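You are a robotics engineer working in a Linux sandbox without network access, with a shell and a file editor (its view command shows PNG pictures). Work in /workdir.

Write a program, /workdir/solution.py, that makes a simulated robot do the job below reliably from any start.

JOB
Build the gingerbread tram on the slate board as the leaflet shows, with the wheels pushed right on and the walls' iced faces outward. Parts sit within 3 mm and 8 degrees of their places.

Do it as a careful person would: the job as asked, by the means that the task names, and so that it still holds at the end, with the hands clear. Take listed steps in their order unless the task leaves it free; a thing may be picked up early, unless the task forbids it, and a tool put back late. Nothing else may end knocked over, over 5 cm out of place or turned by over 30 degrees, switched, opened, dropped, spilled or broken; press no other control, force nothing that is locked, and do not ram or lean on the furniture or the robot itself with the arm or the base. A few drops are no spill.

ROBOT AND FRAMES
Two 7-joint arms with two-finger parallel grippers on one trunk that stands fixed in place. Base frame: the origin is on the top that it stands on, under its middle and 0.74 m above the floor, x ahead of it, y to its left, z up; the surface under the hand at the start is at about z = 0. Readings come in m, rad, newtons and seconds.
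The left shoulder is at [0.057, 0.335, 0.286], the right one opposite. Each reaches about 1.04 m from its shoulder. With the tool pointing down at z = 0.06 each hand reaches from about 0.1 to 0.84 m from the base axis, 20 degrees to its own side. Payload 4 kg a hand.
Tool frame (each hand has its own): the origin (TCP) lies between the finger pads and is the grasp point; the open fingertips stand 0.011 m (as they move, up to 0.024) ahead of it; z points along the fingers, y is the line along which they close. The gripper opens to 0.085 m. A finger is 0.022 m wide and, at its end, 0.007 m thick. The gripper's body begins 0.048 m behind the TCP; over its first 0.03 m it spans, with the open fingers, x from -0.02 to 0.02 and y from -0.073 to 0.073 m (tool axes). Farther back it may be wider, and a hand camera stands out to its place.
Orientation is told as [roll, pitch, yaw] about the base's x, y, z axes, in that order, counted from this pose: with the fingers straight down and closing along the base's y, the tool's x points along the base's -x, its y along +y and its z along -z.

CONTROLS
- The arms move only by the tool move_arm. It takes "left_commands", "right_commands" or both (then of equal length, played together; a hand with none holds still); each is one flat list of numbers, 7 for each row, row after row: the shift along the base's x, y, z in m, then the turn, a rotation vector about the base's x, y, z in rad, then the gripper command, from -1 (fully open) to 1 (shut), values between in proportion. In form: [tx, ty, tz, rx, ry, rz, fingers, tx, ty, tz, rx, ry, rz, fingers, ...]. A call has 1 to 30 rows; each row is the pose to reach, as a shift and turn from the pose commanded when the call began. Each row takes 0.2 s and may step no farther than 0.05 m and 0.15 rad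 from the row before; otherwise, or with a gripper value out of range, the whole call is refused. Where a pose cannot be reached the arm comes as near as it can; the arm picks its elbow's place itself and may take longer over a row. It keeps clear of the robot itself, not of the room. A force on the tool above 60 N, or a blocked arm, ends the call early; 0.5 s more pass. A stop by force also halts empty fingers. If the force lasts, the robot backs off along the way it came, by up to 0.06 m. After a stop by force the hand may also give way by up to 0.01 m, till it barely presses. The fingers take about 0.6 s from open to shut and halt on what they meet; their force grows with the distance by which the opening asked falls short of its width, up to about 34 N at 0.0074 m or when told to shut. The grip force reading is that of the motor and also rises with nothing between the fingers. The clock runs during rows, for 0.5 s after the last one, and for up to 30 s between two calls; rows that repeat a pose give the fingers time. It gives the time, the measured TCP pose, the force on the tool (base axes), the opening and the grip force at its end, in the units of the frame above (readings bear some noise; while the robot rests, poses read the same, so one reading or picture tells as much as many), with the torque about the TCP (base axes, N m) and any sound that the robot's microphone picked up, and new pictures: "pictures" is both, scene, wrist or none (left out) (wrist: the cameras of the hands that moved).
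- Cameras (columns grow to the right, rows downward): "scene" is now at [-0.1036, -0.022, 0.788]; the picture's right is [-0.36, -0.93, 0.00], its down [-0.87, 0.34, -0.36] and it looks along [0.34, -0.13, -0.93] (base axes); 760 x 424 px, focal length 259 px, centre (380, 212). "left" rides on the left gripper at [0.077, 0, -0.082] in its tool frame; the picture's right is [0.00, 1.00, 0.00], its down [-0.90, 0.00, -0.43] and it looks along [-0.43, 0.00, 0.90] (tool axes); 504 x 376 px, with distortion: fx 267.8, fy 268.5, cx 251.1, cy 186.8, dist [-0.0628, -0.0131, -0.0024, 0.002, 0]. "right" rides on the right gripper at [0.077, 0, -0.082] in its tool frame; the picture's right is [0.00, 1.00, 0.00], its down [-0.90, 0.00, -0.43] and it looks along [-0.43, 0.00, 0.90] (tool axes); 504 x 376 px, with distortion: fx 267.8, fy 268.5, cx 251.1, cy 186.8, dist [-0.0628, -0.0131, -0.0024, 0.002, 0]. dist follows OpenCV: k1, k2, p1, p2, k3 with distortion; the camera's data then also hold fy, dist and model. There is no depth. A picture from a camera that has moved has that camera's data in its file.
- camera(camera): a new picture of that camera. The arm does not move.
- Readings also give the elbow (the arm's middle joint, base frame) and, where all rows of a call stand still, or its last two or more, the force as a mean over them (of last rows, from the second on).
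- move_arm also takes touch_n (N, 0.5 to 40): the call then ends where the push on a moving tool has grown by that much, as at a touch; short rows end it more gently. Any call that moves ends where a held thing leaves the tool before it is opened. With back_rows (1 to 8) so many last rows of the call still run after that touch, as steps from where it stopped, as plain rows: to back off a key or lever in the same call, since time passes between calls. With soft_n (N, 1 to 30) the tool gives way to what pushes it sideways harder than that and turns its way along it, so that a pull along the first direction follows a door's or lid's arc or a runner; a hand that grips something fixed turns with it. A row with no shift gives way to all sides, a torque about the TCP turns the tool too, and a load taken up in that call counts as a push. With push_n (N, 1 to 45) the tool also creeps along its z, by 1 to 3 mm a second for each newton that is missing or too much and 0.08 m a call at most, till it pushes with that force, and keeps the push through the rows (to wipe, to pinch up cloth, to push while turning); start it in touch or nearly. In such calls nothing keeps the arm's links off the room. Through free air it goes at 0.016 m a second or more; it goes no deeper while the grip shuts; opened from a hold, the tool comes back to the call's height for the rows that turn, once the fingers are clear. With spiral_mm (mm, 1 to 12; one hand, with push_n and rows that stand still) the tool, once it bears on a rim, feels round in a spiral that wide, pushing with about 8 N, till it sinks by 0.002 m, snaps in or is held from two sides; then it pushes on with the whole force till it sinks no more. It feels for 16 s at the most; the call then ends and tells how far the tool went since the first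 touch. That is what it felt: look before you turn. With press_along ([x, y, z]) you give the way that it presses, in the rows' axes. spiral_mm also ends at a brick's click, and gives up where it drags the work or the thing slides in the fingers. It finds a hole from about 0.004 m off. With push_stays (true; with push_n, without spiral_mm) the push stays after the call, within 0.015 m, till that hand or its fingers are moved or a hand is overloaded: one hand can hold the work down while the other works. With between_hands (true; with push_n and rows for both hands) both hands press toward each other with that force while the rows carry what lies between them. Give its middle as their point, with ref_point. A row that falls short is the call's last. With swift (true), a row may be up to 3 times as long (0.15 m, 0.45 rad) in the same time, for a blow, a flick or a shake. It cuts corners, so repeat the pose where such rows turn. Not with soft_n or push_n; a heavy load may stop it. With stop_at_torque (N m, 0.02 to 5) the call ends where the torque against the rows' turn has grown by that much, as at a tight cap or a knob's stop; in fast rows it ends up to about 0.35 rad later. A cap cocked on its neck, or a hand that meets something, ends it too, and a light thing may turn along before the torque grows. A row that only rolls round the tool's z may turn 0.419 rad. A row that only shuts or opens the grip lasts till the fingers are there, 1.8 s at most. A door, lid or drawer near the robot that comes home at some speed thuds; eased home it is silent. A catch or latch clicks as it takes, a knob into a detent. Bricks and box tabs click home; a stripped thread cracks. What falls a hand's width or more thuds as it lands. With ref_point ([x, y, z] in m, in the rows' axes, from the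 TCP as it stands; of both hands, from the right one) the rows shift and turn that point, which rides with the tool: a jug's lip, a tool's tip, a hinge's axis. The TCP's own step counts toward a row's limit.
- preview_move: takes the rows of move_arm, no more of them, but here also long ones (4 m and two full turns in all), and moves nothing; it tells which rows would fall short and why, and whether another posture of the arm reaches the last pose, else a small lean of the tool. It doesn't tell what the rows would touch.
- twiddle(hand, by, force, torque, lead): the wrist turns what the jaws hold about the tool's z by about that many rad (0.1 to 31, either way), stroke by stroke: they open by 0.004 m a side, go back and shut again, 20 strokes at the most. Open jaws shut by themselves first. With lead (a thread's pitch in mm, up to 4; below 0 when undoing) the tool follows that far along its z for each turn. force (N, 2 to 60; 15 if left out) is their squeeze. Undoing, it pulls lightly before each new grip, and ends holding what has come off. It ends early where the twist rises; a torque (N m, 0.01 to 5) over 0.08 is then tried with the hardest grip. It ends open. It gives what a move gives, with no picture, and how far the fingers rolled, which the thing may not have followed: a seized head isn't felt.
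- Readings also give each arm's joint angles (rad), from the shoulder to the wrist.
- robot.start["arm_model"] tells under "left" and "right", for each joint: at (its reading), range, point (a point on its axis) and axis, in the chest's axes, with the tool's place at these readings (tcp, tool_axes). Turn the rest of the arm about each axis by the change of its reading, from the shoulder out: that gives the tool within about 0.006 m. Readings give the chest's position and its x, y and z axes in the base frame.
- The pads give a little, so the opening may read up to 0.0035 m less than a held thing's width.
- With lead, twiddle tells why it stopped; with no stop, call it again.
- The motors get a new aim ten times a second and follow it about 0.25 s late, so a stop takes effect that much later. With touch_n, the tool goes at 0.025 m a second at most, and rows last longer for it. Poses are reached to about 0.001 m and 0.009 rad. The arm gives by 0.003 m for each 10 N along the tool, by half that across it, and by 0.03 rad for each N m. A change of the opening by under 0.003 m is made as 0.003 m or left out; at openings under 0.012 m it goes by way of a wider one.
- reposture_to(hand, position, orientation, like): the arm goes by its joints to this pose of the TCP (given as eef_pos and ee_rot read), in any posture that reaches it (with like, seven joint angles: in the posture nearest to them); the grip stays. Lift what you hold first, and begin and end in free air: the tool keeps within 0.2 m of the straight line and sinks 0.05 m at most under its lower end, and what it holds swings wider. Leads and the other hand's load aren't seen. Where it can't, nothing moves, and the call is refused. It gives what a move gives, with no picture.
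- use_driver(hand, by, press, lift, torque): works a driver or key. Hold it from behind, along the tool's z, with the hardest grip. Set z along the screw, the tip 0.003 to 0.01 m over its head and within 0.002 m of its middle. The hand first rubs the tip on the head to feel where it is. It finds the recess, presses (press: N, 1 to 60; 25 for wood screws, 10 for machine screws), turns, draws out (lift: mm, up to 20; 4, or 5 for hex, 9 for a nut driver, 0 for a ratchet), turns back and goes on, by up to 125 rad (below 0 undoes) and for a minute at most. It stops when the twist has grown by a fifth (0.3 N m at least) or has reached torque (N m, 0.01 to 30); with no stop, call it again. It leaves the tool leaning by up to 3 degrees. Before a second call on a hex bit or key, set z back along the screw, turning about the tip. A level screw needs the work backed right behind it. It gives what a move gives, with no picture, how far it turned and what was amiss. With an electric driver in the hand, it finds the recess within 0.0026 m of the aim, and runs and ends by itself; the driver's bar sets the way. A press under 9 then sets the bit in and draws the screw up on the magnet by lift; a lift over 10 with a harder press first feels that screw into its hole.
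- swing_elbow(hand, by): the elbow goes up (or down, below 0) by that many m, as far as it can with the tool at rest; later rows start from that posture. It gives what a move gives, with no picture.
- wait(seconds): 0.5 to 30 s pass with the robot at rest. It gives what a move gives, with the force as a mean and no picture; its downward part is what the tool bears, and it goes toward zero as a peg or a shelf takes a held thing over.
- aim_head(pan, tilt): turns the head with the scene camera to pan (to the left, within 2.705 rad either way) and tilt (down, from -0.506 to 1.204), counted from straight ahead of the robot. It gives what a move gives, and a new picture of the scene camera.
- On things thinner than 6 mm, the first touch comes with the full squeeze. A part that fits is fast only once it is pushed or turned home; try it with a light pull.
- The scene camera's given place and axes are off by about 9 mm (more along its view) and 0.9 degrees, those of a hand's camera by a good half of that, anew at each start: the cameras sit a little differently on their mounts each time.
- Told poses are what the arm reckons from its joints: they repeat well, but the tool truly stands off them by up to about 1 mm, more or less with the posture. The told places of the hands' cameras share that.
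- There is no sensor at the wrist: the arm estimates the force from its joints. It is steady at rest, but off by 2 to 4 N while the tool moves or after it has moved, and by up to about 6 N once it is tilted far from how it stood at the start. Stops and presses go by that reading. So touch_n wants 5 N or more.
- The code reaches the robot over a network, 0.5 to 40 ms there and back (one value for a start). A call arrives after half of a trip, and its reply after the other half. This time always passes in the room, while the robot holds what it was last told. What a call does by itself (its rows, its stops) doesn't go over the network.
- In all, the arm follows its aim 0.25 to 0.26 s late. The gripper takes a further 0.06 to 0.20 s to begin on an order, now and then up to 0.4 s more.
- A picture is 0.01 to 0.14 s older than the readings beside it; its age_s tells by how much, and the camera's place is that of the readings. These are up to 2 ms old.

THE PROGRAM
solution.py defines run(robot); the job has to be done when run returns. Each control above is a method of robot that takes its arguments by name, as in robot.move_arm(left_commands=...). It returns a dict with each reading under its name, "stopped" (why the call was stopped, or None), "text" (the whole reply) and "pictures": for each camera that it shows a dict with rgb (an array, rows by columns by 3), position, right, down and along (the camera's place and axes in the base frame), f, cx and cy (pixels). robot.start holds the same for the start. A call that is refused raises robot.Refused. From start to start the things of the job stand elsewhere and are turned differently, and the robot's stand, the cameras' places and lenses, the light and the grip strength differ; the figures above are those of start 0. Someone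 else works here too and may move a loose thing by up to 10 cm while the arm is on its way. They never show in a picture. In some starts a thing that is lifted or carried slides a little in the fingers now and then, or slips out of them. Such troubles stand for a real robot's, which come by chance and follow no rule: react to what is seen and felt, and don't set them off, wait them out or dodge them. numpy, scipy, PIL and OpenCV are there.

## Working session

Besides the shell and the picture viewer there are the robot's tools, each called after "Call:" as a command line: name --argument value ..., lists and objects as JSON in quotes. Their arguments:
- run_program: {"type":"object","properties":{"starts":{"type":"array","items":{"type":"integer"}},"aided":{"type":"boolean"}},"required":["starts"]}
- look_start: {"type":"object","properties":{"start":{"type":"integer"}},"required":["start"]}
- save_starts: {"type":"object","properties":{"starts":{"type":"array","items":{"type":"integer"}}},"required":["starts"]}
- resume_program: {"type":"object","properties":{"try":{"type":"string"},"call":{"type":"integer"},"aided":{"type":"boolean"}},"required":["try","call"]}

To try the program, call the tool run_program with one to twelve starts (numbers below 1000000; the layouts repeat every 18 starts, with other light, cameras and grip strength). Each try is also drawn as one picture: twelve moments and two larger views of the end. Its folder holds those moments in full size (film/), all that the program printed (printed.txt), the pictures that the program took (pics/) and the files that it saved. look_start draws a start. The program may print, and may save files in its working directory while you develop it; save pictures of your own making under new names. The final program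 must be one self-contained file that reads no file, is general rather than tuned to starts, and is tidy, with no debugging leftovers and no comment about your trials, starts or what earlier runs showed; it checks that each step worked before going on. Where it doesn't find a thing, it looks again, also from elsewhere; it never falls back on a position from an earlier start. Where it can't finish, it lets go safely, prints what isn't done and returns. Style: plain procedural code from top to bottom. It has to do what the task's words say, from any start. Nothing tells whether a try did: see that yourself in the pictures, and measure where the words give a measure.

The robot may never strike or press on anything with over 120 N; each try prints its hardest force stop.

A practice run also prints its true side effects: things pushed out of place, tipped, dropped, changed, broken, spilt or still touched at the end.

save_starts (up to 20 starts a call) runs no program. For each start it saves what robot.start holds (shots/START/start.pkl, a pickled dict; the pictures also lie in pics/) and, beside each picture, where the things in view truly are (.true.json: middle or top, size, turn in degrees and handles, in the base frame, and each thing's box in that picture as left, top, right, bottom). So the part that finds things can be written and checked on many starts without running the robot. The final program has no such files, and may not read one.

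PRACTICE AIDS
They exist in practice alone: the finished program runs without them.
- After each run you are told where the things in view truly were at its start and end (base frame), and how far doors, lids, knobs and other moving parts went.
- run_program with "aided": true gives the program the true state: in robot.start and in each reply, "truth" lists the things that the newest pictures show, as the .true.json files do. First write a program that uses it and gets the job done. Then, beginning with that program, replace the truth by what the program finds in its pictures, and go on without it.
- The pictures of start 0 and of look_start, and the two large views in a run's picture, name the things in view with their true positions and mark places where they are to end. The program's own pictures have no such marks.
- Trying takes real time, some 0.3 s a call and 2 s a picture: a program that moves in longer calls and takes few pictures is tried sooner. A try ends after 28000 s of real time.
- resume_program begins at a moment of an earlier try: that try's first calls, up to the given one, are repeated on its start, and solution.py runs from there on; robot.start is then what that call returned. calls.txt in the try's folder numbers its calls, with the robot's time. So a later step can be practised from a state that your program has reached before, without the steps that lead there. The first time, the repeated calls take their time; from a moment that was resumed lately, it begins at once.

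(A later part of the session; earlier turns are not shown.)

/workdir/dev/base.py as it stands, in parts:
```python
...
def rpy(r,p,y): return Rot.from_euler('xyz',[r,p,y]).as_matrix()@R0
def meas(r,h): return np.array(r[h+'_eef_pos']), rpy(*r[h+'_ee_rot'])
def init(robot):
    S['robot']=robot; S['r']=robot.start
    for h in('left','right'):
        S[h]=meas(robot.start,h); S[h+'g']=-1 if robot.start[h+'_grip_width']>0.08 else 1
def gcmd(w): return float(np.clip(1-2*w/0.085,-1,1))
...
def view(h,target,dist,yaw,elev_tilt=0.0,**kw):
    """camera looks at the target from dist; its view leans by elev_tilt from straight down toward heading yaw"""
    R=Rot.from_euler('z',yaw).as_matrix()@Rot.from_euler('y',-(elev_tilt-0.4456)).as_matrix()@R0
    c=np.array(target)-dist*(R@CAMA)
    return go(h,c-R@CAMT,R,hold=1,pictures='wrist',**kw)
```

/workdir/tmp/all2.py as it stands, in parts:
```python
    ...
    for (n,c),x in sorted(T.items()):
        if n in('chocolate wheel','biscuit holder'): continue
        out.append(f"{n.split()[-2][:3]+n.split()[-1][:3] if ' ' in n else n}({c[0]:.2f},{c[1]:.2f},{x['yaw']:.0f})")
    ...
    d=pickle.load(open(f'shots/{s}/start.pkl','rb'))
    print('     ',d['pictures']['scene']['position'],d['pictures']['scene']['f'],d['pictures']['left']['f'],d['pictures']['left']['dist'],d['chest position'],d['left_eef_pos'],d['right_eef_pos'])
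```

View /workdir/tmp/a.png

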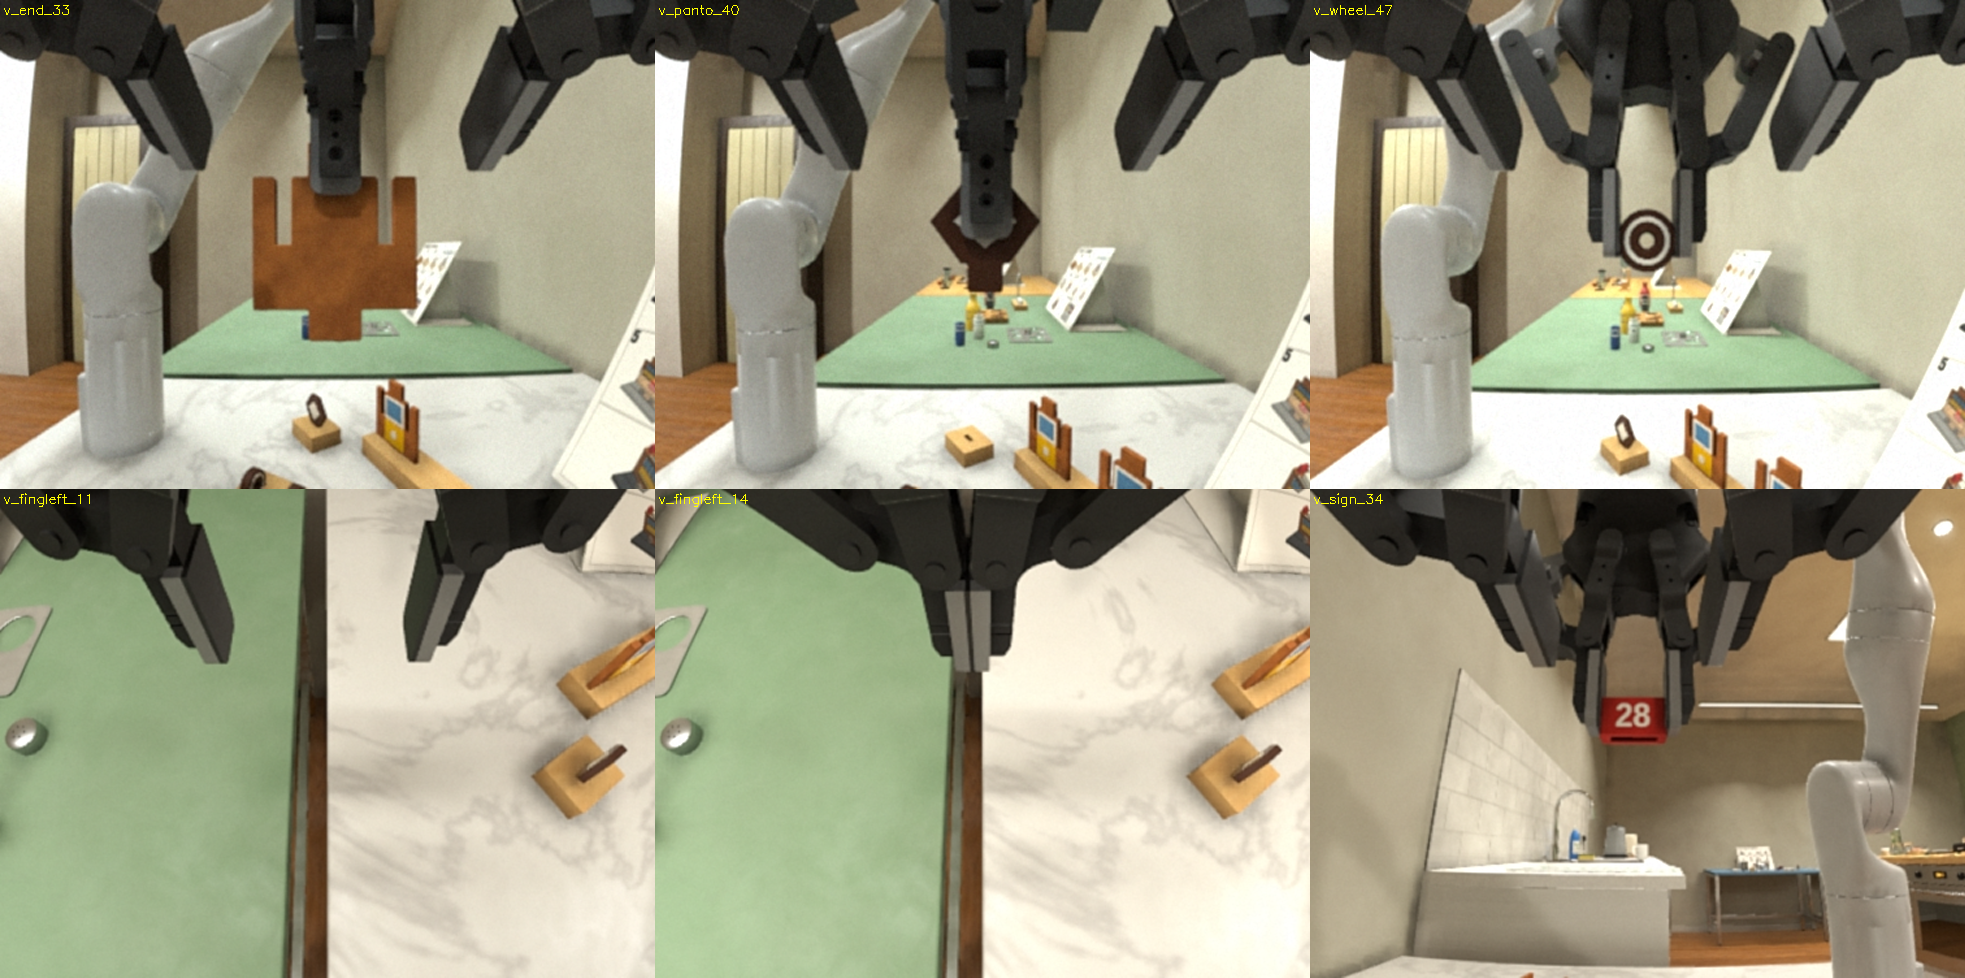

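```bash
cd /workdir; mkdir -p src; cat > src/a_geom.py <<'E'
import cv2
import numpy as np
from scipy.spatial.transform import Rotation

MM = 0.001


# ---------------------------------------------------------------- frames

def frame(x=0.0, y=0.0, z=0.0, yaw=0.0, pitch=0.0, roll=0.0):
    pose = np.eye(4)
    pose[:3, :3] = Rotation.from_euler('xyz', [roll, pitch, yaw]).as_matrix()
    pose[:3, 3] = x, y, z
    return pose


def nudge(six):
    """The frame of a shift (three numbers) and a rotation vector (three more)."""
    pose = np.eye(4)
    pose[:3, :3] = cv2.Rodrigues(np.array(six[3:], float))[0]
    pose[:3, 3] = six[:3]
    return pose


def as_six(pose):
    return np.r_[pose[:3, 3], Rotation.from_matrix(pose[:3, :3]).as_rotvec()]


def inv(pose):
    return np.linalg.inv(pose)


def place(pose, points):
    return np.asarray(points) @ pose[:3, :3].T + pose[:3, 3]


def yaw_of(pose):
    return np.arctan2(pose[1, 0], pose[0, 0])


def wrap(angle, period=2 * np.pi):
    return (angle + period / 2) % period - period / 2


def norm(vectors):
    return np.linalg.norm(vectors, axis=-1)


# ---------------------------------------------------------------- solid models

COLOURS = {
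    'table': (200, 200, 200), 'ginger': (200, 118, 56), 'wood': (208, 168, 108), 'red': (212, 45, 45),
    'chocolate': (88, 60, 54), 'icing': (228, 226, 220), 'slate': (72, 78, 88), 'yellow': (250, 215, 40),
    'blue': (105, 165, 215), 'hollow': (52, 42, 36), 'finger': (60, 60, 60), 'pad': (170, 170, 170)}
PAINTS = list(COLOURS)
PALETTE = np.array(list(COLOURS.values()), float)
PLANE_AXES = {'x': [1, 2, 0], 'y': [0, 2, 1], 'z': [0, 1, 2]}


def rectangle(length, width, u=0.0, v=0.0, radius=0.0):
    if not radius:
        return [(u + a * length / 2, v + b * width / 2) for a, b in ((1, 1), (-1, 1), (-1, -1), (1, -1))]
    return [(cu + radius * np.cos(t), cv + radius * np.sin(t))
            for k, (cu, cv) in enumerate(rectangle(length - 2 * radius, width - 2 * radius, u, v))
            for t in np.linspace(k, k + 1, 5) * np.pi / 2]


def circle(diameter, u=0.0, v=0.0):
    turns = np.arange(24) * np.pi / 12
    return np.c_[u + diameter / 2 * np.cos(turns), v + diameter / 2 * np.sin(turns)]


def mirrored(half):
    return list(half) + [(-u, v) for u, v in reversed(half)]


def prism(paint, outline, axis, low, high):
    """An outline (mm) in the plane of the two other axes, drawn out along one axis."""
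    start = np.array(outline, float) * MM
    if np.sum(start[:, 0] * np.roll(start[:, 1], -1) - start[:, 1] * np.roll(start[:, 0], -1)) < 0:
        start = start[::-1]
    side = np.roll(start, -1, 0) - start
    low, high = sorted((low * MM, high * MM))
    return {'paint': PAINTS.index(paint), 'axes': PLANE_AXES[axis], 'start': start, 'side': side,
            'out': np.c_[side[:, 1], -side[:, 0]] / norm(side)[:, None],
            'low': np.r_[start.min(0), low], 'high': np.r_[start.max(0), high]}


def model(*prisms, spacing=1.3 * MM):
    """A solid, with points along its edges: place, direction and the normals of the two faces that meet there."""
    edges = []
    for p in prisms:
        low, high = p['low'][2], p['high'][2]
        back = np.argsort(p['axes'])
        for k, (start, side, out) in enumerate(zip(p['start'], p['side'], p['out'])):
            lines = [([*start, low], [*side, 0], [0, 0, -1]), ([*start, high], [*side, 0], [0, 0, 1]),
                     ([*start, low], [0, 0, high - low], [*p['out'][k - 1], 0])]
            for begin, span, other in lines[:3 if high - low > 2 * MM else 2]:
                count = max(1, int(norm(span) / spacing))
                edges += [np.array([np.add(begin, np.multiply(span, (i + 0.5) / count)), span / norm(span),
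                                    [*out, 0], other])[:, back] for i in range(count)]
    edges = np.array(edges)
    return {'prisms': prisms, 'edges': edges, 'low': edges[:, 0].min(0), 'high': edges[:, 0].max(0)}


def crosses_box(eye, rays, low, high):
    a, b = (low - eye) / rays, (high - eye) / rays
    return np.maximum(np.minimum(a, b).max(1), 0) <= np.maximum(a, b).min(1) + 1e-6


def hit_prism(p, eye, rays):
    """Depth and face normal where rays meet a prism, all in the prism's own axes."""
    depth, normal = np.full(len(rays), np.inf), np.zeros((len(rays), 3))
    front = np.sum((eye[:2] - p['start']) * p['out'], 1) > 0
    if front.any():
        start, side, out = p['start'][front], p['side'][front], p['out'][front]
        t = np.sum((start - eye[:2]) * out, 1) / np.minimum(rays[:, :2] @ out.T, -1e-9)
        along = (np.sum((eye[:2] - start) * side, 1) + t * (rays[:, :2] @ side.T)) / np.sum(side ** 2, 1)
        height = eye[2] + t * rays[:, 2:]
        t[(along < 0) | (along > 1) | (height < p['low'][2]) | (height > p['high'][2])] = np.inf
        depth, normal[:, :2] = t.min(1), out[t.argmin(1)]
    cap = np.clip(eye[2], p['low'][2], p['high'][2])
    t = (cap - eye[2]) / rays[:, 2]
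    u, v = (eye[k] + t[:, None] * rays[:, k:k + 1] - p['start'][:, k] for k in (0, 1))
    crossed = ((v < 0) != (v < p['side'][:, 1])) & ((v * p['side'][:, 0] > u * p['side'][:, 1]) == (p['side'][:, 1] > 0))
    inside = (crossed.sum(1) % 2 == 1) & (t > 0)
    depth[inside], normal[inside] = t[inside], (0, 0, np.sign(eye[2] - cap))
    return depth, normal


def cast(bodies, eye, rays):
    """Depth, paint and shade of what rays meet first among the bodies, each a (model, pose)."""
    depth, paint, shade = np.full(len(rays), np.inf), np.zeros(len(rays), int), np.ones(len(rays))
    for solid, pose in bodies:
        own_eye, own_rays = place(inv(pose), eye), rays @ pose[:3, :3] + 1e-12
        near = np.flatnonzero(crosses_box(own_eye, own_rays, solid['low'], solid['high']))
        for p in solid['prisms'] if len(near) else ():
            axes = p['axes']
            some = near[crosses_box(own_eye[axes], own_rays[near][:, axes], p['low'], p['high'])]
            if len(some):
                t, normal = hit_prism(p, own_eye[axes], own_rays[some][:, axes])
                first = t < depth[some]
                some = some[first]
                depth[some], paint[some] = t[first], p['paint']
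                shade[some] = 0.68 + 0.32 * (normal[first] @ pose[2, axes]).clip(0, 1)
    return depth, paint, shade


# ---------------------------------------------------------------- pictures

def project(view, points, camera=None):
    local = place(inv(view['camera'] if camera is None else camera), points)
    x, y = (local[..., k] / np.maximum(local[..., 2], 0.005) for k in (0, 1))
    k1, k2, p1, p2 = view['dist'][:4]
    r2 = np.minimum(x * x + y * y, 2.0)
    radial = 1 + k1 * r2 + k2 * r2 * r2
    x, y = x * radial + 2 * p1 * x * y + p2 * (r2 + 2 * x * x), y * radial + p1 * (r2 + 2 * y * y) + 2 * p2 * x * y
    lens = view['lens']
    return np.stack([x * lens[0, 0] + lens[0, 2], y * lens[1, 1] + lens[1, 2]], -1)


def rays_through(view, pixels):
    flat = cv2.undistortPoints(np.array(pixels, float).reshape(-1, 1, 2), view['lens'], view['dist'])[:, 0]
    return np.c_[flat, np.ones(len(flat))] @ view['camera'][:3, :3].T


def within(view, pixels, margin=0):
    rows, columns = view['rgb'].shape[:2]
    return np.all((pixels >= margin) & (pixels <= (columns - 1 - margin, rows - 1 - margin)), -1)


def sample(image, pixels):
    pixels = pixels.astype(np.float32)
    return cv2.remap(image, pixels[..., 0], pixels[..., 1], cv2.INTER_CUBIC, borderMode=cv2.BORDER_REPLICATE)


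def tones(rgb):
    """Brightness and two hue figures, scaled so that one is a usual stray within a paint."""
    r, g, b = np.moveaxis(np.log(np.maximum(rgb, 0) + 14), -1, 0)
    return np.stack([(r + g + b) / 3 / 0.45, (r - g) / 0.13, (g - b) / 0.2], -1)


def white_balanced(rgb):
    """The picture scaled so that the bright, nearly grey table top has its nominal colour."""
    rgb = rgb.astype(np.float32)
    some = rgb[::4, ::4].reshape(-1, 3) + 1
    grey = some[(some.max(1) < 1.45 * some.min(1)) & (some[:, 1] < 1.07 * some[:, 0])]
    grey = grey[grey.sum(1) >= 0.6 * np.percentile(grey.sum(1), 95)] if len(grey) else some
    unclipped = grey[grey.max(1) < 250]
    hue = np.median((unclipped / unclipped.mean(1, keepdims=True)) if len(unclipped) else np.ones((1, 3)), 0)
    return (rgb * PALETTE[0] / (hue * np.median(grey))).astype(np.float32)


def match_edges(view, solid, pose, others, reach):
    """Finds the solid's visible edges in the picture, within reach (px) of where the pose puts them."""
    eye = view['camera'][:3, 3]
    edges = solid['edges']
    sight = place(inv(pose), eye) - edges[:, 0]
    facing = np.einsum('nkj,nj->nk', edges[:, 2:], sight) > 0
    rim = facing[:, 0] != facing[:, 1]
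    crease = facing.all(1) & (np.abs((edges[:, 2] - edges[:, 3]) @ pose[2, :3]) > 0.7)
    points = place(pose, edges[:, 0])
    pixels = project(view, points)
    step = project(view, points + MM * edges[:, 1] @ pose[:3, :3].T) - pixels
    density = np.minimum(norm(step) * 1.3 / 2.5, 1) * (rim | crease) * within(view, pixels, 4)
    keep = np.flatnonzero(np.diff(np.floor(np.cumsum(np.r_[0, density]))) > 0)
    found = {'points': np.zeros((0, 3)), 'normal': np.zeros((0, 2)), 'offset': np.zeros(0), 'weight': np.zeros(0),
             'expected': 0}
    if not len(keep):
        return found
    points, pixels = points[keep], pixels[keep]
    normal = step[keep, ::-1] * (1, -1) / norm(step[keep])[:, None]
    beside = [rays_through(view, pixels + k * normal) for k in (-2.4, -0.6, 0.6, 2.4)]
    depth, paint, shade = (a.reshape(5, -1) for a in cast([(solid, pose), *others], eye, np.vstack([points - eye, *beside])))
    colour = PALETTE[paint] * shade[..., None]
    usable = (((1 - depth[0]) * norm(points - eye) < 0.6 * MM) & (paint[1:] < PAINTS.index('finger')).all(0)
              & (paint[1] == paint[2]) & (paint[3] == paint[4]) & (norm(colour[3] - colour[2]) > 35)
              & (crease[keep] | (paint[2] != paint[3])))
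    if not usable.any():
        return found
    same_paint = (paint[2] == paint[3])[usable]
    keep, pixels, normal, before, after = keep[usable], pixels[usable], normal[usable], colour[2, usable], colour[3, usable]

    shifts = np.arange(-reach - 2.5, reach + 2.6, 0.5)
    line = pixels[:, None] + shifts[:, None] * normal[:, None]
    profile = sum(sample(view['rgb'], line + k * normal[:, None, ::-1] * (1, -1)) for k in (-1, 0, 1)) / 3
    change = (profile[:, 3:-1] - profile[:, 1:-3] + profile[:, 4:] - profile[:, :-4]) / 3
    slope = np.einsum('nsc,nc->ns', change, (after - before) / norm(after - before)[:, None])
    seen = tones(profile)
    unlike = [np.sum((seen[:, part] - tones(side)[:, None]) ** 2, -1)
              for part, side in ((slice(1, -9), before), (slice(9, -1), after))]
    middle, left, right = slope[:, 3:-3], slope[:, 2:-4], slope[:, 4:-2]
    peak = (middle >= left) & (middle > right) & (middle > 4)
    score = peak * np.sqrt(np.abs(middle)) * np.exp(-0.5 * (shifts[5:-5] / (reach + 1)) ** 2)
    likeness = 1 / (1 + unlike[0] / 5) / (1 + unlike[1] / 5)
    best = np.arange(len(score)), (score * likeness).argmax(1)
    good = peak[best] & (likeness[best] > 0.06)
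    exact = shifts[5:-5][best[1]] + 0.25 * (left - right)[best] / np.minimum((left + right - 2 * middle)[best], -1e-6)
    weight = np.minimum(middle[best] / 18, 1) * np.minimum(likeness[best] / 0.25, 1) * np.where(same_paint, 0.5, 1)
    return {'points': edges[keep[good], 0], 'normal': normal[good], 'weight': weight[good],
            'offset': (np.sum(pixels * normal, 1) + exact)[good], 'expected': len(keep)}


def misfit(view, found, pose, camera=None):
    """How far (px) the pose puts each matched edge point off its edge in the picture."""
    return np.sum(project(view, place(pose, found['points']), camera) * found['normal'], 1) - found['offset']


def solve(errors, weight, start, spread, tolerance):
    """Robust least squares on errors(x) in px, with x drawn toward zero by its spread. Gives x and its covariance."""
    x = start.copy()
    for _ in range(2):
        now = errors(x)
        slopes = np.array([(errors(x + 1e-6 * e) - now) / 1e-6 for e in np.eye(len(x))]).T * spread
        step = np.zeros(len(x))
        for k in range(8):
            trust = (weight / 0.6 / (1 + ((now + slopes @ step) / (tolerance * (1 + 2 * 0.6 ** k))) ** 2)) ** 2
            normal = slopes.T @ (slopes * trust[:, None]) + np.eye(len(x))
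            step = -np.linalg.solve(normal, slopes.T @ (trust * now) + x / spread)
        x = x + step * spread
    return x, np.linalg.inv(normal) * np.outer(spread, spread)
E
cat > dev/parts_param.py <<'E'
D=dict(slate_h=12,slate_l=230,slate_w=130,ch_l=110,ch_w=28,ch_top=46,rail_y=20,rail_w=3,rail_l=218,rail_h=0.3,ax_x=33,ax_z=28,ax_d=6,ax_y=30,pin_x=33,pin_d=6,pin_top=59,
 fl_h=10,fl_l=176,fl_w=54,fl_r=7,seat_l=40,seat_w=24,seat_top=24,fl_hx=33,fl_hd=7,fl_sx=71,fl_sw=7,fl_sl=25,
 rf_h=6,rf_l=176,rf_w=56,rf_r=8,cl_l=98,cl_w=31,cl_r=7,cl_top=20,st_l=118,st_w=7,st_y=22,rf_sx=71,rf_sw=7,rf_sl=25,ps_l=17,ps_w=7,
 e_w=37,e_h=60,e_t=3,e_tab=12,e_low=14,e_top=76,e_s0=19.5,e_s1=26.5,e_sz=30,e_fw=36,e_f0=28,e_f1=56,e_bw=29,e_b0=32,e_b1=52,e_yw=36,e_y0=3,e_y1=27,e_ice=0.4,
 s_l=84,s_h=60,s_t=3,s_s0=67.5,s_s1=74.5,s_sz=30,s_fw=128,s_f0=29,s_f1=56,s_b0=33,s_b1=52,s_bw=15,s_bp=20,s_yw=128,s_y0=3,s_y1=28,
 w_d=28,w_t=5.5,w_r1=21,w_r0=16,w_h=7,w_ice=0.3,
 p_tab=8,p_low=13,p_w=25,p_mid=19,p_top=38,p_tw=10,p_bw=9,p_t=3,p_dw=15,p_dh=11,p_dz=19,
 g_l=34,g_w=15,g_h=18)
def board(D):
    return model(prism('slate',rectangle(D['slate_l'],D['slate_w']),'z',0,D['slate_h']),
      prism('ginger',rectangle(D['ch_l'],D['ch_w']),'z',D['slate_h'],D['ch_top']),
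      *[prism('icing',rectangle(D['rail_l'],D['rail_w'],0,s*D['rail_y']),'z',D['slate_h'],D['slate_h']+D['rail_h']) for s in(-1,1)],
      *[prism('icing',circle(D['ax_d'],s*D['ax_x'],D['ax_z']),'y',-D['ax_y'],D['ax_y']) for s in(-1,1)],
      *[prism('icing',circle(D['pin_d'],s*D['pin_x']),'z',D['ch_top'],D['pin_top']) for s in(-1,1)])
def floor(D):
    h=D['fl_h']
    return model(prism('ginger',rectangle(D['fl_l'],D['fl_w'],radius=D['fl_r']),'z',0,h),
      prism('red',rectangle(D['seat_l'],D['seat_w'],radius=3),'z',h,D['seat_top']),
      *[prism('hollow',circle(D['fl_hd'],s*D['fl_hx']),'z',h,h+0.02) for s in(-1,1)],
      *[prism('hollow',rectangle(D['fl_sw'],D['fl_sl'],s*D['fl_sx']),'z',h,h+0.02) for s in(-1,1)])
def roof(D):
    h=D['rf_h']
    return model(prism('ginger',rectangle(D['rf_l'],D['rf_w'],radius=D['rf_r']),'z',0,h),
      prism('icing',rectangle(D['cl_l'],D['cl_w'],radius=D['cl_r']),'z',h,D['cl_top']),
      *[prism('icing',rectangle(D['st_l'],D['st_w'],0,s*D['st_y']),'z',h,h+0.3) for s in(-1,1)],
      prism('hollow',rectangle(D['ps_l'],D['ps_w']),'z',D['cl_top'],D['cl_top']+0.02),
      *[prism('hollow',rectangle(D['rf_sw'],D['rf_sl'],s*D['rf_sx']),'z',h,h+0.02) for s in(-1,1)])
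def span(w,a,b,u=0): return rectangle(w,b-a,u,(a+b)/2)
def end(D):
    t=D['e_t'];i=D['e_ice']
    return model(prism('ginger',mirrored([(D['e_tab'],-D['e_low']),(D['e_tab'],0),(D['e_w'],0),(D['e_w'],D['e_h']),(D['e_s1'],D['e_h']),(D['e_s1'],D['e_sz']),(D['e_s0'],D['e_sz']),(D['e_s0'],D['e_h']),(D['e_tab'],D['e_h']),(D['e_tab'],D['e_top'])]),'y',-t,t),
      prism('icing',span(D['e_fw'],D['e_f0'],D['e_f1']),'y',t,t+i),prism('blue',span(D['e_bw'],D['e_b0'],D['e_b1']),'y',t,t+i+0.02),
      prism('yellow',span(D['e_yw'],D['e_y0'],D['e_y1']),'y',t,t+i))
def side(D):
    t=D['s_t'];i=D['e_ice']
    return model(prism('ginger',mirrored([(D['s_s0'],0),(D['s_s0'],D['s_sz']),(D['s_s1'],D['s_sz']),(D['s_s1'],0),(D['s_l'],0),(D['s_l'],D['s_h'])]),'y',-t,t),
      prism('icing',span(D['s_fw'],D['s_f0'],D['s_f1']),'y',t,t+i),*[prism('blue',span(D['s_bw'],D['s_b0'],D['s_b1'],(k-2.5)*D['s_bp']),'y',t,t+i+0.02) for k in range(6)],
      prism('yellow',span(D['s_yw'],D['s_y0'],D['s_y1']),'y',t,t+i))
def wheel(D):
    t=D['w_t'];i=D['w_ice']
    return model(prism('chocolate',circle(D['w_d']),'y',-t,t),*[prism(p,circle(D[k]),'y',s*t,s*(t+i+e)) for s in(-1,1) for p,k,e in(('icing','w_r1',0),('chocolate','w_r0',.02))])
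def panto(D):
    t=D['p_t']
    return model(prism('chocolate',mirrored([(D['p_tab'],-D['p_low']),(D['p_tab'],0),(D['p_bw'],0.01),(D['p_w'],D['p_mid']),(D['p_tw'],D['p_top'])]),'y',-t,t),
      *[prism('icing',[(D['p_dw'],D['p_dz']),(0,D['p_dz']+D['p_dh']),(-D['p_dw'],D['p_dz']),(0,D['p_dz']-D['p_dh'])],'y',s*t,s*(t+0.3)) for s in(-1,1)])
def sign(D): return model(prism('red',rectangle(D['g_l'],D['g_w']),'z',0,D['g_h']))
def grip(w):
    h=w/2/MM; tip=24-13*(w/0.085)**2.3
    return model(*[p for s in(-1,1) for p in (prism('finger',[(s*h,tip),(s*(h+7),tip),(s*(h+14),tip-10),(s*(h+15),tip-33),(s*(h+36),tip-42),(s*78,-60),(s*10,-60),(s*(h-1),tip-40)],'x',-12,12),
        prism('finger',[(s*(h-1),tip-36),(s*(h+36),tip-40),(s*78,-70),(s*5,-70)],'x',-20,20))],spacing=1)
E
cat > dev/dv.py <<'E'
import pickle,glob,sys,json
exec(open('/workdir/src/a_geom.py').read())
exec(open('/workdir/dev/parts_param.py').read())
np.set_printoptions(precision=2,suppress=True,linewidth=170)
DOWN=np.diag([-1.,1,-1,1])
def told_cam(p):
    c=np.eye(4); u,_,v=np.linalg.svd(np.c_[p['right'],p['down'],p['along']]); c[:3,:3]=u@v; c[:3,3]=p['position']; return c
def tool_of(r,h):
    a=r[h+'_ee_rot']; return frame(*r[h+'_eef_pos'],a[2],a[1],a[0])@DOWN
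MOUNT=frame(0.077,0,-0.082)@np.array([[0,-0.9022,-0.4313,0],[1,0,0,0],[0,-0.4313,0.9022,0],[0,0,0,1]])
def load(f,h):
    p=pickle.load(open(f,'rb'))
    v=dict(raw=p['rgb'],rgb=white_balanced(p['rgb']),told=told_cam(p),lens=np.array([[p['f'],0,p['cx']],[0,p.get('fy',p['f']),p['cy']],[0,0,1]]),dist=np.array(p.get('dist',np.zeros(5))),hand=h,name=f)
    v['camera']=v['told']; v['tool']=v['told']@inv(MOUNT); v['w']=p['r'][h+'_grip_width'] if 'r' in p else 0.085; v['r']=p.get('r')
    return v
def draw(v,items,sc=2,matches=(),crop=None):
    im=cv2.resize(v['raw'][:,:,::-1].copy(),None,fx=sc,fy=sc,interpolation=cv2.INTER_CUBIC)
    for m,pose in items:
        px=project(v,place(pose,m['edges'][:,0]))
        for x,y in (px+0.5)*sc-0.5: cv2.circle(im,(int(round(x)),int(round(y))),0,(255,255,0),-1)
    for f,pose in matches:
        if not len(f['points']): continue
        px=project(v,place(pose,f['points'])); e=misfit(v,f,pose); q=px-f['normal']*e[:,None]
        for a,b,ee in zip((px+.5)*sc-.5,(q+.5)*sc-.5,e):
            cv2.line(im,tuple(np.round(a).astype(int)),tuple(np.round(b).astype(int)),(0,255,0) if abs(ee)<0.7 else (255,0,255),1)
    im=im[::-1,::-1].copy()
    if crop: im=im[crop[1]*sc:crop[3]*sc,crop[0]*sc:crop[2]*sc]
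    return im
def montage(ims,cols,out):
    H=max(i.shape[0] for i in ims);W=max(i.shape[1] for i in ims)
    ims=[cv2.copyMakeBorder(i,0,H-i.shape[0],0,W-i.shape[1],0) for i in ims]
    while len(ims)%cols: ims.append(np.zeros_like(ims[0]))
    cv2.imwrite(out,np.vstack([np.hstack(ims[i:i+cols]) for i in range(0,len(ims),cols)]))
def bundle(views,make,pose0,keys,spread6,mounts,free_mount=False,reaches=(14,10,6,4,3,2,2),others=(),vs=(0.0005,0.001),dspread=2.0):
    """fits dims, pose, mounts and small per-view errors"""
    hs=sorted(set(v['hand'] for v in views)); nk=len(keys); D0=dict(D)
    spread=np.r_[np.full(nk,dspread*MM),spread6,np.tile([.006]*3+[.012]*3,len(hs))*(1 if free_mount else 1e-4),np.tile([vs[0]]*3+[vs[1]]*3,len(views))]
    x=np.zeros(len(spread))
    def cam(x,i):
        v=views[i]; k=nk+6+6*hs.index(v['hand']); j=nk+6+6*len(hs)+6*i
        return v['tool']@nudge(x[j:j+6])@inv(v['tool'])@v['told']@mounts[v['hand']]@nudge(x[k:k+6])
    for reach in reaches:
        Dn=dict(D0); Dn.update({k:D0[k]+x[i]/MM for i,k in enumerate(keys)})
        m=make(Dn); pose=pose0@nudge(x[nk:nk+6]); E=m['edges'][:,0]
        dE=[]
        for k in keys:
            for eps in(1e-5,-1e-5):
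                D2=dict(Dn); D2[k]+=eps; e2=make(D2)['edges'][:,0]
                if e2.shape==E.shape: break
            dE.append((e2-E)/eps/MM if e2.shape==E.shape else E*0)
        dE=np.array(dE).reshape(nk,len(E),3); look={tuple(p):i for i,p in enumerate(E)}
        F=[]
        for i,v in enumerate(views):
            v['camera']=cam(x,i); f=match_edges(v,m,pose,[(grip(v['w']),v['tool']),*others],reach)
            f['dE']=dE[:,[look[tuple(p)] for p in f['points']]]; F.append(f)
        x0=x.copy()
        def errors(x):
            pose=pose0@nudge(x[nk:nk+6])
            return np.concatenate([misfit(v,dict(f,points=f['points']+np.tensordot(x[:nk]-x0[:nk],f['dE'],1)),pose,cam(x,i)) for i,(v,f) in enumerate(zip(views,F))])
        x,C=solve(errors,np.concatenate([f['weight'] for f in F]),x,spread,max(reach/3,0.6))
        e=errors(x)
    sd=np.sqrt(np.diag(C))
    print('n',len(e),'of',sum(f['expected'] for f in F),'median|e| %.3f'%np.median(abs(e)),'inl %.2f'%np.mean(abs(e)<0.7))
    print(' '.join('%s=%.2f(%.2f)'%(k,D0[k]+x[i]/MM,sd[i]/MM) for i,k in enumerate(keys)))
    pose=pose0@nudge(x[nk:nk+6]); print('pose',pose[:3,3]/MM,np.degrees(Rotation.from_matrix(pose[:3,:3]).as_euler('xyz')))
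    out={}
    for i,h in enumerate(hs):
        k=nk+6+6*i; out[h]=mounts[h]@nudge(x[k:k+6])
        if free_mount: print(h,as_six(out[h])/MM,sd[k:k+6]/MM)
    for i,v in enumerate(views): v['camera']=cam(x,i); v['dx']=x[nk+6+6*len(hs)+6*i:][:6]
    Dn=dict(D0); Dn.update({k:D0[k]+x[i]/MM for i,k in enumerate(keys)}); m=make(Dn)
    F=[match_edges(v,m,pose,[(grip(v['w']),v['tool']),*others],2) for v in views]
    return pose,out,Dn,F
E
cat > tmp/f1.py <<'E'
exec(open('/workdir/dev/dv.py').read())
import time;t=time.time()
V=[load(f,h) for h in('left','right') for f in sorted(glob.glob(f'runs/006_start15/v_board{h}*.pkl'))]
keys='slate_h ch_l ch_w ch_top rail_y rail_w rail_l ax_x ax_z ax_d ax_y pin_x pin_d pin_top slate_w slate_l'.split()
M={'left':np.eye(4),'right':np.eye(4)}
pose,M,Dn,F=bundle(V,board,frame(.362,-.038,0,np.radians(-85)),keys,[.003,.003,1e-4,1e-4,1e-4,.02],M,True)
for v in V: print(v['name'][-16:],v['dx']/MM)
pickle.dump((M,pose),open('tmp/M15.pkl','wb'))
montage([draw(V[i],[],2,[(F[i],pose)],(80,50,440,376)) for i in(1,2,13,15)],2,'tmp/a.png');print(time.time()-t)
E
python3 tmp/f1.py
```

```text
n 21950 of 22323 median|e| 0.184 inl 0.95
slate_h=14.56(0.09) ch_l=110.21(0.39) ch_w=27.70(0.10) ch_top=45.99(0.18) rail_y=20.14(0.07) rail_w=3.32(0.02) rail_l=218.08(0.78) ax_x=32.24(0.12) ax_z=31.78(0.14) ax_d=5.87(0.04) ax_y=28.86(0.11) pin_x=32.31(0.12) pin_d=6.00(0.04) pin_top=58.33(0.22) slate_w=129.53(0.46) slate_l=229.41(0.81)
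pose [363.43 -38.06  -0.  ] [  0.01   0.01 -85.37]
left [-4.91 -5.82  2.28 -5.62 11.56  4.65] [0.21 0.2  0.82 0.46 0.65 1.11]
right [  1.94  -4.02  -0.15 -11.16   3.98  -3.98] [0.21 0.2  0.83 0.46 0.65 1.11]
boardleft_01.pkl [-0.25  0.27 -0.3   0.6   2.17  0.5 ]
boardleft_02.pkl [-0.49  0.71 -0.19  1.34 -1.57  0.64]
boardleft_03.pkl [-0.59  0.88 -0.31  0.99  0.3  -0.48]
boardleft_04.pkl [-0.58 -0.29  0.43  0.2  -1.12 -0.97]
boardleft_05.pkl [ 0.42 -0.65  0.05 -0.37  3.73 -0.19]
boardleft_06.pkl [-0.07 -0.43 -0.13 -1.39  1.23 -0.41]
boardleft_07.pkl [ 0.75 -0.44  0.32 -0.58 -2.08  0.3 ]
boardleft_08.pkl [ 1.29 -0.16 -0.16 -0.75 -2.01  0.88]
boardleft_09.pkl [-0.16 -0.64  0.33 -1.33  0.29 -0.23]
boardleft_10.pkl [-0.29  0.72 -0.    1.2  -1.   -0.07]
oardright_15.pkl [0.76 0.01 0.64 0.1  3.29 0.77]
oardright_16.pkl [ 0.7   0.32  0.13  0.34 -0.32 -0.12]
oardright_17.pkl [ 0.71  0.37 -0.86  0.29  0.88 -0.8 ]
oardright_18.pkl [ 0.07 -0.35  0.22 -0.   -0.92 -0.07]
oardright_19.pkl [-0.62 -0.47  0.14  0.92  3.49  0.92]
oardright_20.pkl [-0.32 -0.5  -0.56  0.36 -0.1  -0.69]
oardright_21.pkl [-0.86  0.03  0.21 -0.01 -4.1  -0.17]
oardright_22.pkl [-0.45  0.83  0.05 -3.   -1.75  0.83]
oardright_23.pkl [-0.8  -0.29  0.06  0.31 -0.91 -0.62]
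oardright_24.pkl [ 0.83  0.07 -0.03  0.68  0.35 -0.09]
28.313184022903442
```

View /workdir/tmp/a.png

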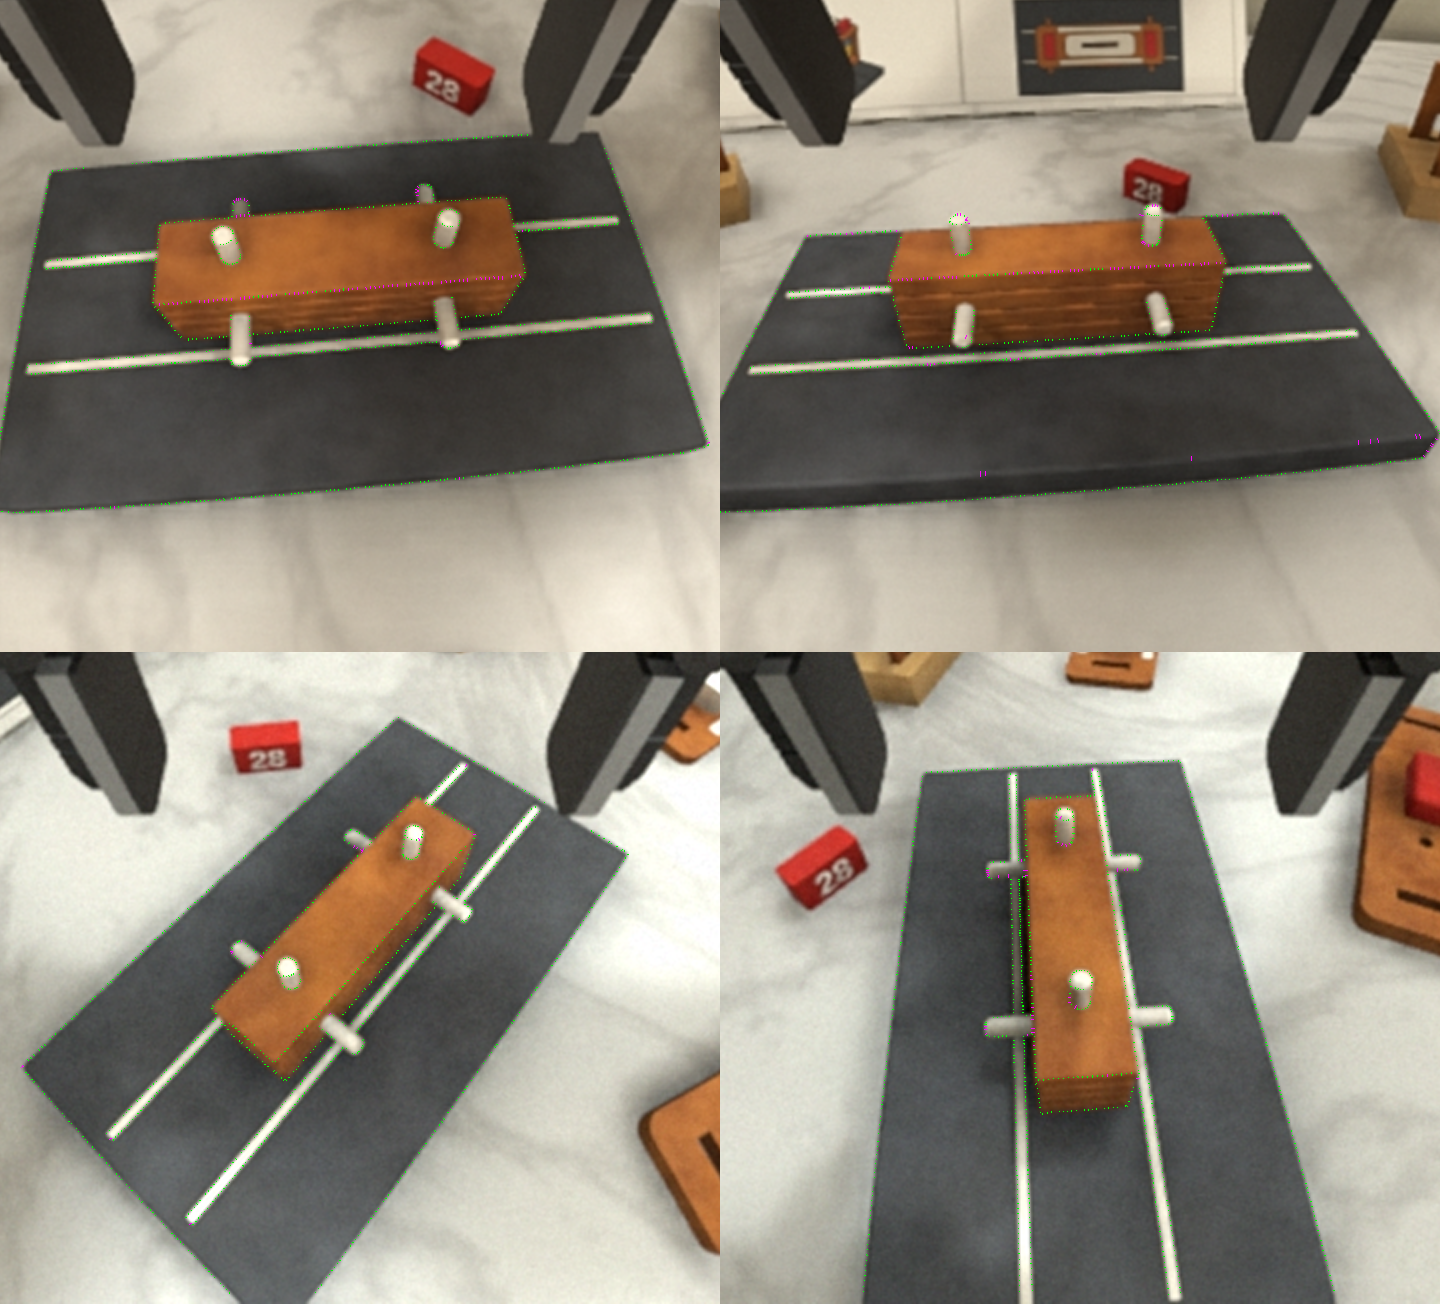

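```bash
cd /workdir; cat > tmp/f2.py <<'E'
exec(open('/workdir/dev/dv.py').read())
V=[load(f,h) for h in('left','right') for f in sorted(glob.glob(f'runs/006_start15/v_board{h}*.pkl'))]
M,pose=pickle.load(open('tmp/M15.pkl','rb'))
D.update(slate_h=14.5,ax_x=32,pin_x=32,ax_z=32,ax_y=29,pin_top=58.5)
keys='slate_h ch_l ch_w ch_top rail_y rail_w rail_l ax_x ax_z ax_d ax_y pin_x pin_d pin_top slate_w slate_l'.split()
pose,M,Dn,F=bundle(V,board,pose,keys,[.003,.003,1e-4,1e-4,1e-4,.02],M,True,reaches=(4,2,2))
m=board(Dn)
# intrinsics test: per-view free poses + shared lens
for h in('left','right'):
    idx=[i for i,v in enumerate(V) if v['hand']==h]
    def errors(x):
        out=[]
        for k,i in enumerate(idx):
            v=dict(V[i]); L=v['lens'].copy(); L[0,0]+=x[0]*100;L[1,1]+=x[1]*100;L[0,2]+=x[2]*100;L[1,2]+=x[3]*100; v['lens']=L; v['dist']=v['dist']+np.r_[x[4:8],0]
            out.append(misfit(v,F[i],pose,v['camera']@nudge(x[8+6*k:14+6*k])))
        return np.concatenate(out)
    sp=np.r_[[.05]*4,.05,.05,.005,.005,np.tile([.01]*3+[.03]*3,len(idx))]
    x,C=solve(errors,np.concatenate([F[i]['weight'] for i in idx]),np.zeros(len(sp)),sp,0.6)
    print(h,x[:8]*[100,100,100,100,1e3,1e3,1e3,1e3],np.sqrt(np.diag(C))[:8]*[100,100,100,100,1e3,1e3,1e3,1e3],np.median(abs(errors(x))),np.median(abs(errors(x*0))))
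# mean profile across slate edges
import matplotlib
E
python3 tmp/f2.py 2>&1 | tail -12; python3 - <<'E'
import pickle,numpy as np
for f in ('runs/006_start15/v_boardleft_01.pkl','runs/006_start15/v_boardright_15.pkl'):
    p=pickle.load(open('/workdir/'+f,'rb')); im=p['rgb'].astype(int)
    col=im[100:260,250]
    g=col[:,1]; k=np.argmin(np.diff(g)[:60]); print(col[k-5:k+7].T); 
E
```

```text
n 21942 of 22309 median|e| 0.184 inl 0.95
slate_h=14.56(0.09) ch_l=110.21(0.39) ch_w=27.70(0.10) ch_top=45.99(0.18) rail_y=20.14(0.07) rail_w=3.32(0.02) rail_l=218.10(0.78) ax_x=32.24(0.12) ax_z=31.80(0.14) ax_d=5.87(0.04) ax_y=28.88(0.11) pin_x=32.31(0.12) pin_d=6.00(0.04) pin_top=58.33(0.22) slate_w=129.53(0.46) slate_l=229.41(0.81)
pose [363.44 -38.06  -0.  ] [  0.02   0.01 -85.37]
left [-4.93 -5.84  2.28 -5.73 11.61  4.57] [0.21 0.2  0.82 0.46 0.65 1.11]
right [  1.91  -4.01  -0.15 -11.1    4.16  -4.03] [0.21 0.2  0.83 0.46 0.66 1.11]
left [  0.28   0.4    0.09   1.03   7.49 -18.89  -1.4    0.24] [0.59 0.59 0.38 0.38 2.81 4.3  0.34 0.32] 0.17502924364339378 0.18097779199888464
right [  0.91   0.89  -1.68   0.85   6.46 -20.92  -2.15   0.31] [0.6  0.6  0.39 0.4  2.89 4.51 0.36 0.32] 0.17359349770202925 0.18779112756681116
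Traceback (most recent call last):
  File "/workdir/tmp/f2.py", line 21, in <module>
    import matplotlib
ModuleNotFoundError: No module named 'matplotlib'
[[161 159 159 158 154 136  92  70  70  72  72  71]
 [155 153 152 152 148 131  88  69  68  70  69  69]
 [141 140 138 139 136 121  81  64  64  66  67  66]]
[[211 209 211 211 212 197 152 106  88  86  88  85]
 [212 211 216 216 215 200 154 108  92  91  93  91]
 [201 199 202 206 206 192 148 106  93  93  94  91]]
```

```bash
cd /workdir; cat > tmp/f3.py <<'E'
exec(open('/workdir/dev/dv.py').read())
V=[load(f,h) for h in('left','right') for f in sorted(glob.glob(f'runs/006_start15/v_board{h}*.pkl'))]
M,pose=pickle.load(open('tmp/M15.pkl','rb'))
D.update(slate_h=14.5,ax_x=32,pin_x=32,ax_z=32,ax_y=29,pin_top=58.5)
keys='slate_h ch_l ch_w ch_top rail_y rail_w rail_l ax_x ax_z ax_d ax_y pin_x pin_d pin_top rail_h'.split()
src=open('src/a_geom.py').read()
me=src[src.index('def match_edges'):src.index('def misfit')]
for bias in (0.0,0.15,0.25,0.35):
    exec(me.replace("    weight = np.minimum(middle","    exact = exact + %f*np.log(profile[best[0],best[1]+9].sum(1)/profile[best[0],best[1]+1].sum(1)).clip(-1.5,1.5)\n    weight = np.minimum(middle"%bias))
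    print('bias',bias)
    p,M2,Dn,F=bundle(V,board,pose,keys,[.003,.003,1e-4,1e-4,1e-4,.02],M,True,reaches=(4,2,2))
    print(np.std([v['dx'] for v in V],0)/MM)
E
python3 tmp/f3.py 2>&1 | tail -32
```

```text
bias 0.0
n 21541 of 21721 median|e| 0.179 inl 0.95
slate_h=13.91(0.07) ch_l=110.25(0.05) ch_w=27.69(0.03) ch_top=45.87(0.08) rail_y=20.16(0.01) rail_w=3.24(0.01) rail_l=217.96(0.13) ax_x=32.26(0.02) ax_z=31.54(0.09) ax_d=5.89(0.03) ax_y=28.86(0.03) pin_x=32.33(0.02) pin_d=6.01(0.03) pin_top=58.20(0.09) rail_h=0.96(0.03)
pose [363.42 -38.06   0.01] [  0.02   0.02 -85.38]
left [-4.9  -5.72  2.25 -4.59 11.49  4.78] [0.21 0.19 0.2  0.46 0.65 1.11]
right [ 1.93 -3.79 -0.18 -9.51  4.01 -3.88] [0.21 0.2  0.2  0.47 0.65 1.11]
[0.62 0.49 0.28 1.01 1.77 0.52]
bias 0.15
n 21810 of 21971 median|e| 0.175 inl 0.95
slate_h=14.06(0.07) ch_l=110.05(0.05) ch_w=27.53(0.03) ch_top=45.98(0.08) rail_y=20.15(0.01) rail_w=2.97(0.01) rail_l=217.49(0.13) ax_x=32.23(0.02) ax_z=31.68(0.09) ax_d=5.63(0.03) ax_y=28.75(0.03) pin_x=32.28(0.02) pin_d=5.86(0.03) pin_top=58.26(0.09) rail_h=0.90(0.03)
pose [363.4  -38.07   0.01] [  0.02   0.02 -85.38]
left [-4.93 -5.59  2.34 -4.15 11.66  4.95] [0.21 0.19 0.2  0.46 0.64 1.1 ]
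right [ 1.95 -3.61 -0.07 -8.91  3.88 -3.86] [0.21 0.19 0.2  0.46 0.64 1.1 ]
[0.61 0.49 0.27 1.13 1.81 0.52]
bias 0.25
n 21854 of 22010 median|e| 0.173 inl 0.95
slate_h=14.15(0.07) ch_l=109.92(0.05) ch_w=27.45(0.03) ch_top=46.04(0.08) rail_y=20.13(0.01) rail_w=2.79(0.01) rail_l=217.20(0.12) ax_x=32.20(0.02) ax_z=31.74(0.09) ax_d=5.46(0.03) ax_y=28.71(0.03) pin_x=32.26(0.02) pin_d=5.76(0.03) pin_top=58.29(0.09) rail_h=0.88(0.03)
pose [363.4  -38.06   0.  ] [  0.02   0.02 -85.38]
left [-4.95 -5.51  2.42 -3.88 11.77  4.84] [0.21 0.19 0.2  0.46 0.64 1.1 ]
right [ 1.97 -3.53  0.01 -8.61  3.8  -4.03] [0.21 0.19 0.2  0.46 0.64 1.1 ]
[0.61 0.48 0.27 1.14 1.77 0.53]
bias 0.35
n 21848 of 21984 median|e| 0.171 inl 0.95
slate_h=14.25(0.07) ch_l=109.80(0.05) ch_w=27.38(0.03) ch_top=46.08(0.08) rail_y=20.13(0.01) rail_w=2.60(0.01) rail_l=216.92(0.17) ax_x=32.19(0.02) ax_z=31.80(0.09) ax_d=5.29(0.03) ax_y=28.61(0.03) pin_x=32.23(0.02) pin_d=5.66(0.03) pin_top=58.32(0.09) rail_h=0.83(0.03)
pose [363.4  -38.06   0.  ] [  0.02   0.02 -85.38]
left [-4.98 -5.45  2.48 -3.7  11.88  4.84] [0.21 0.19 0.2  0.46 0.65 1.1 ]
right [ 1.97 -3.47  0.08 -8.44  3.77 -4.07] [0.21 0.19 0.2  0.46 0.64 1.1 ]
[0.61 0.48 0.27 1.18 1.76 0.53]
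```

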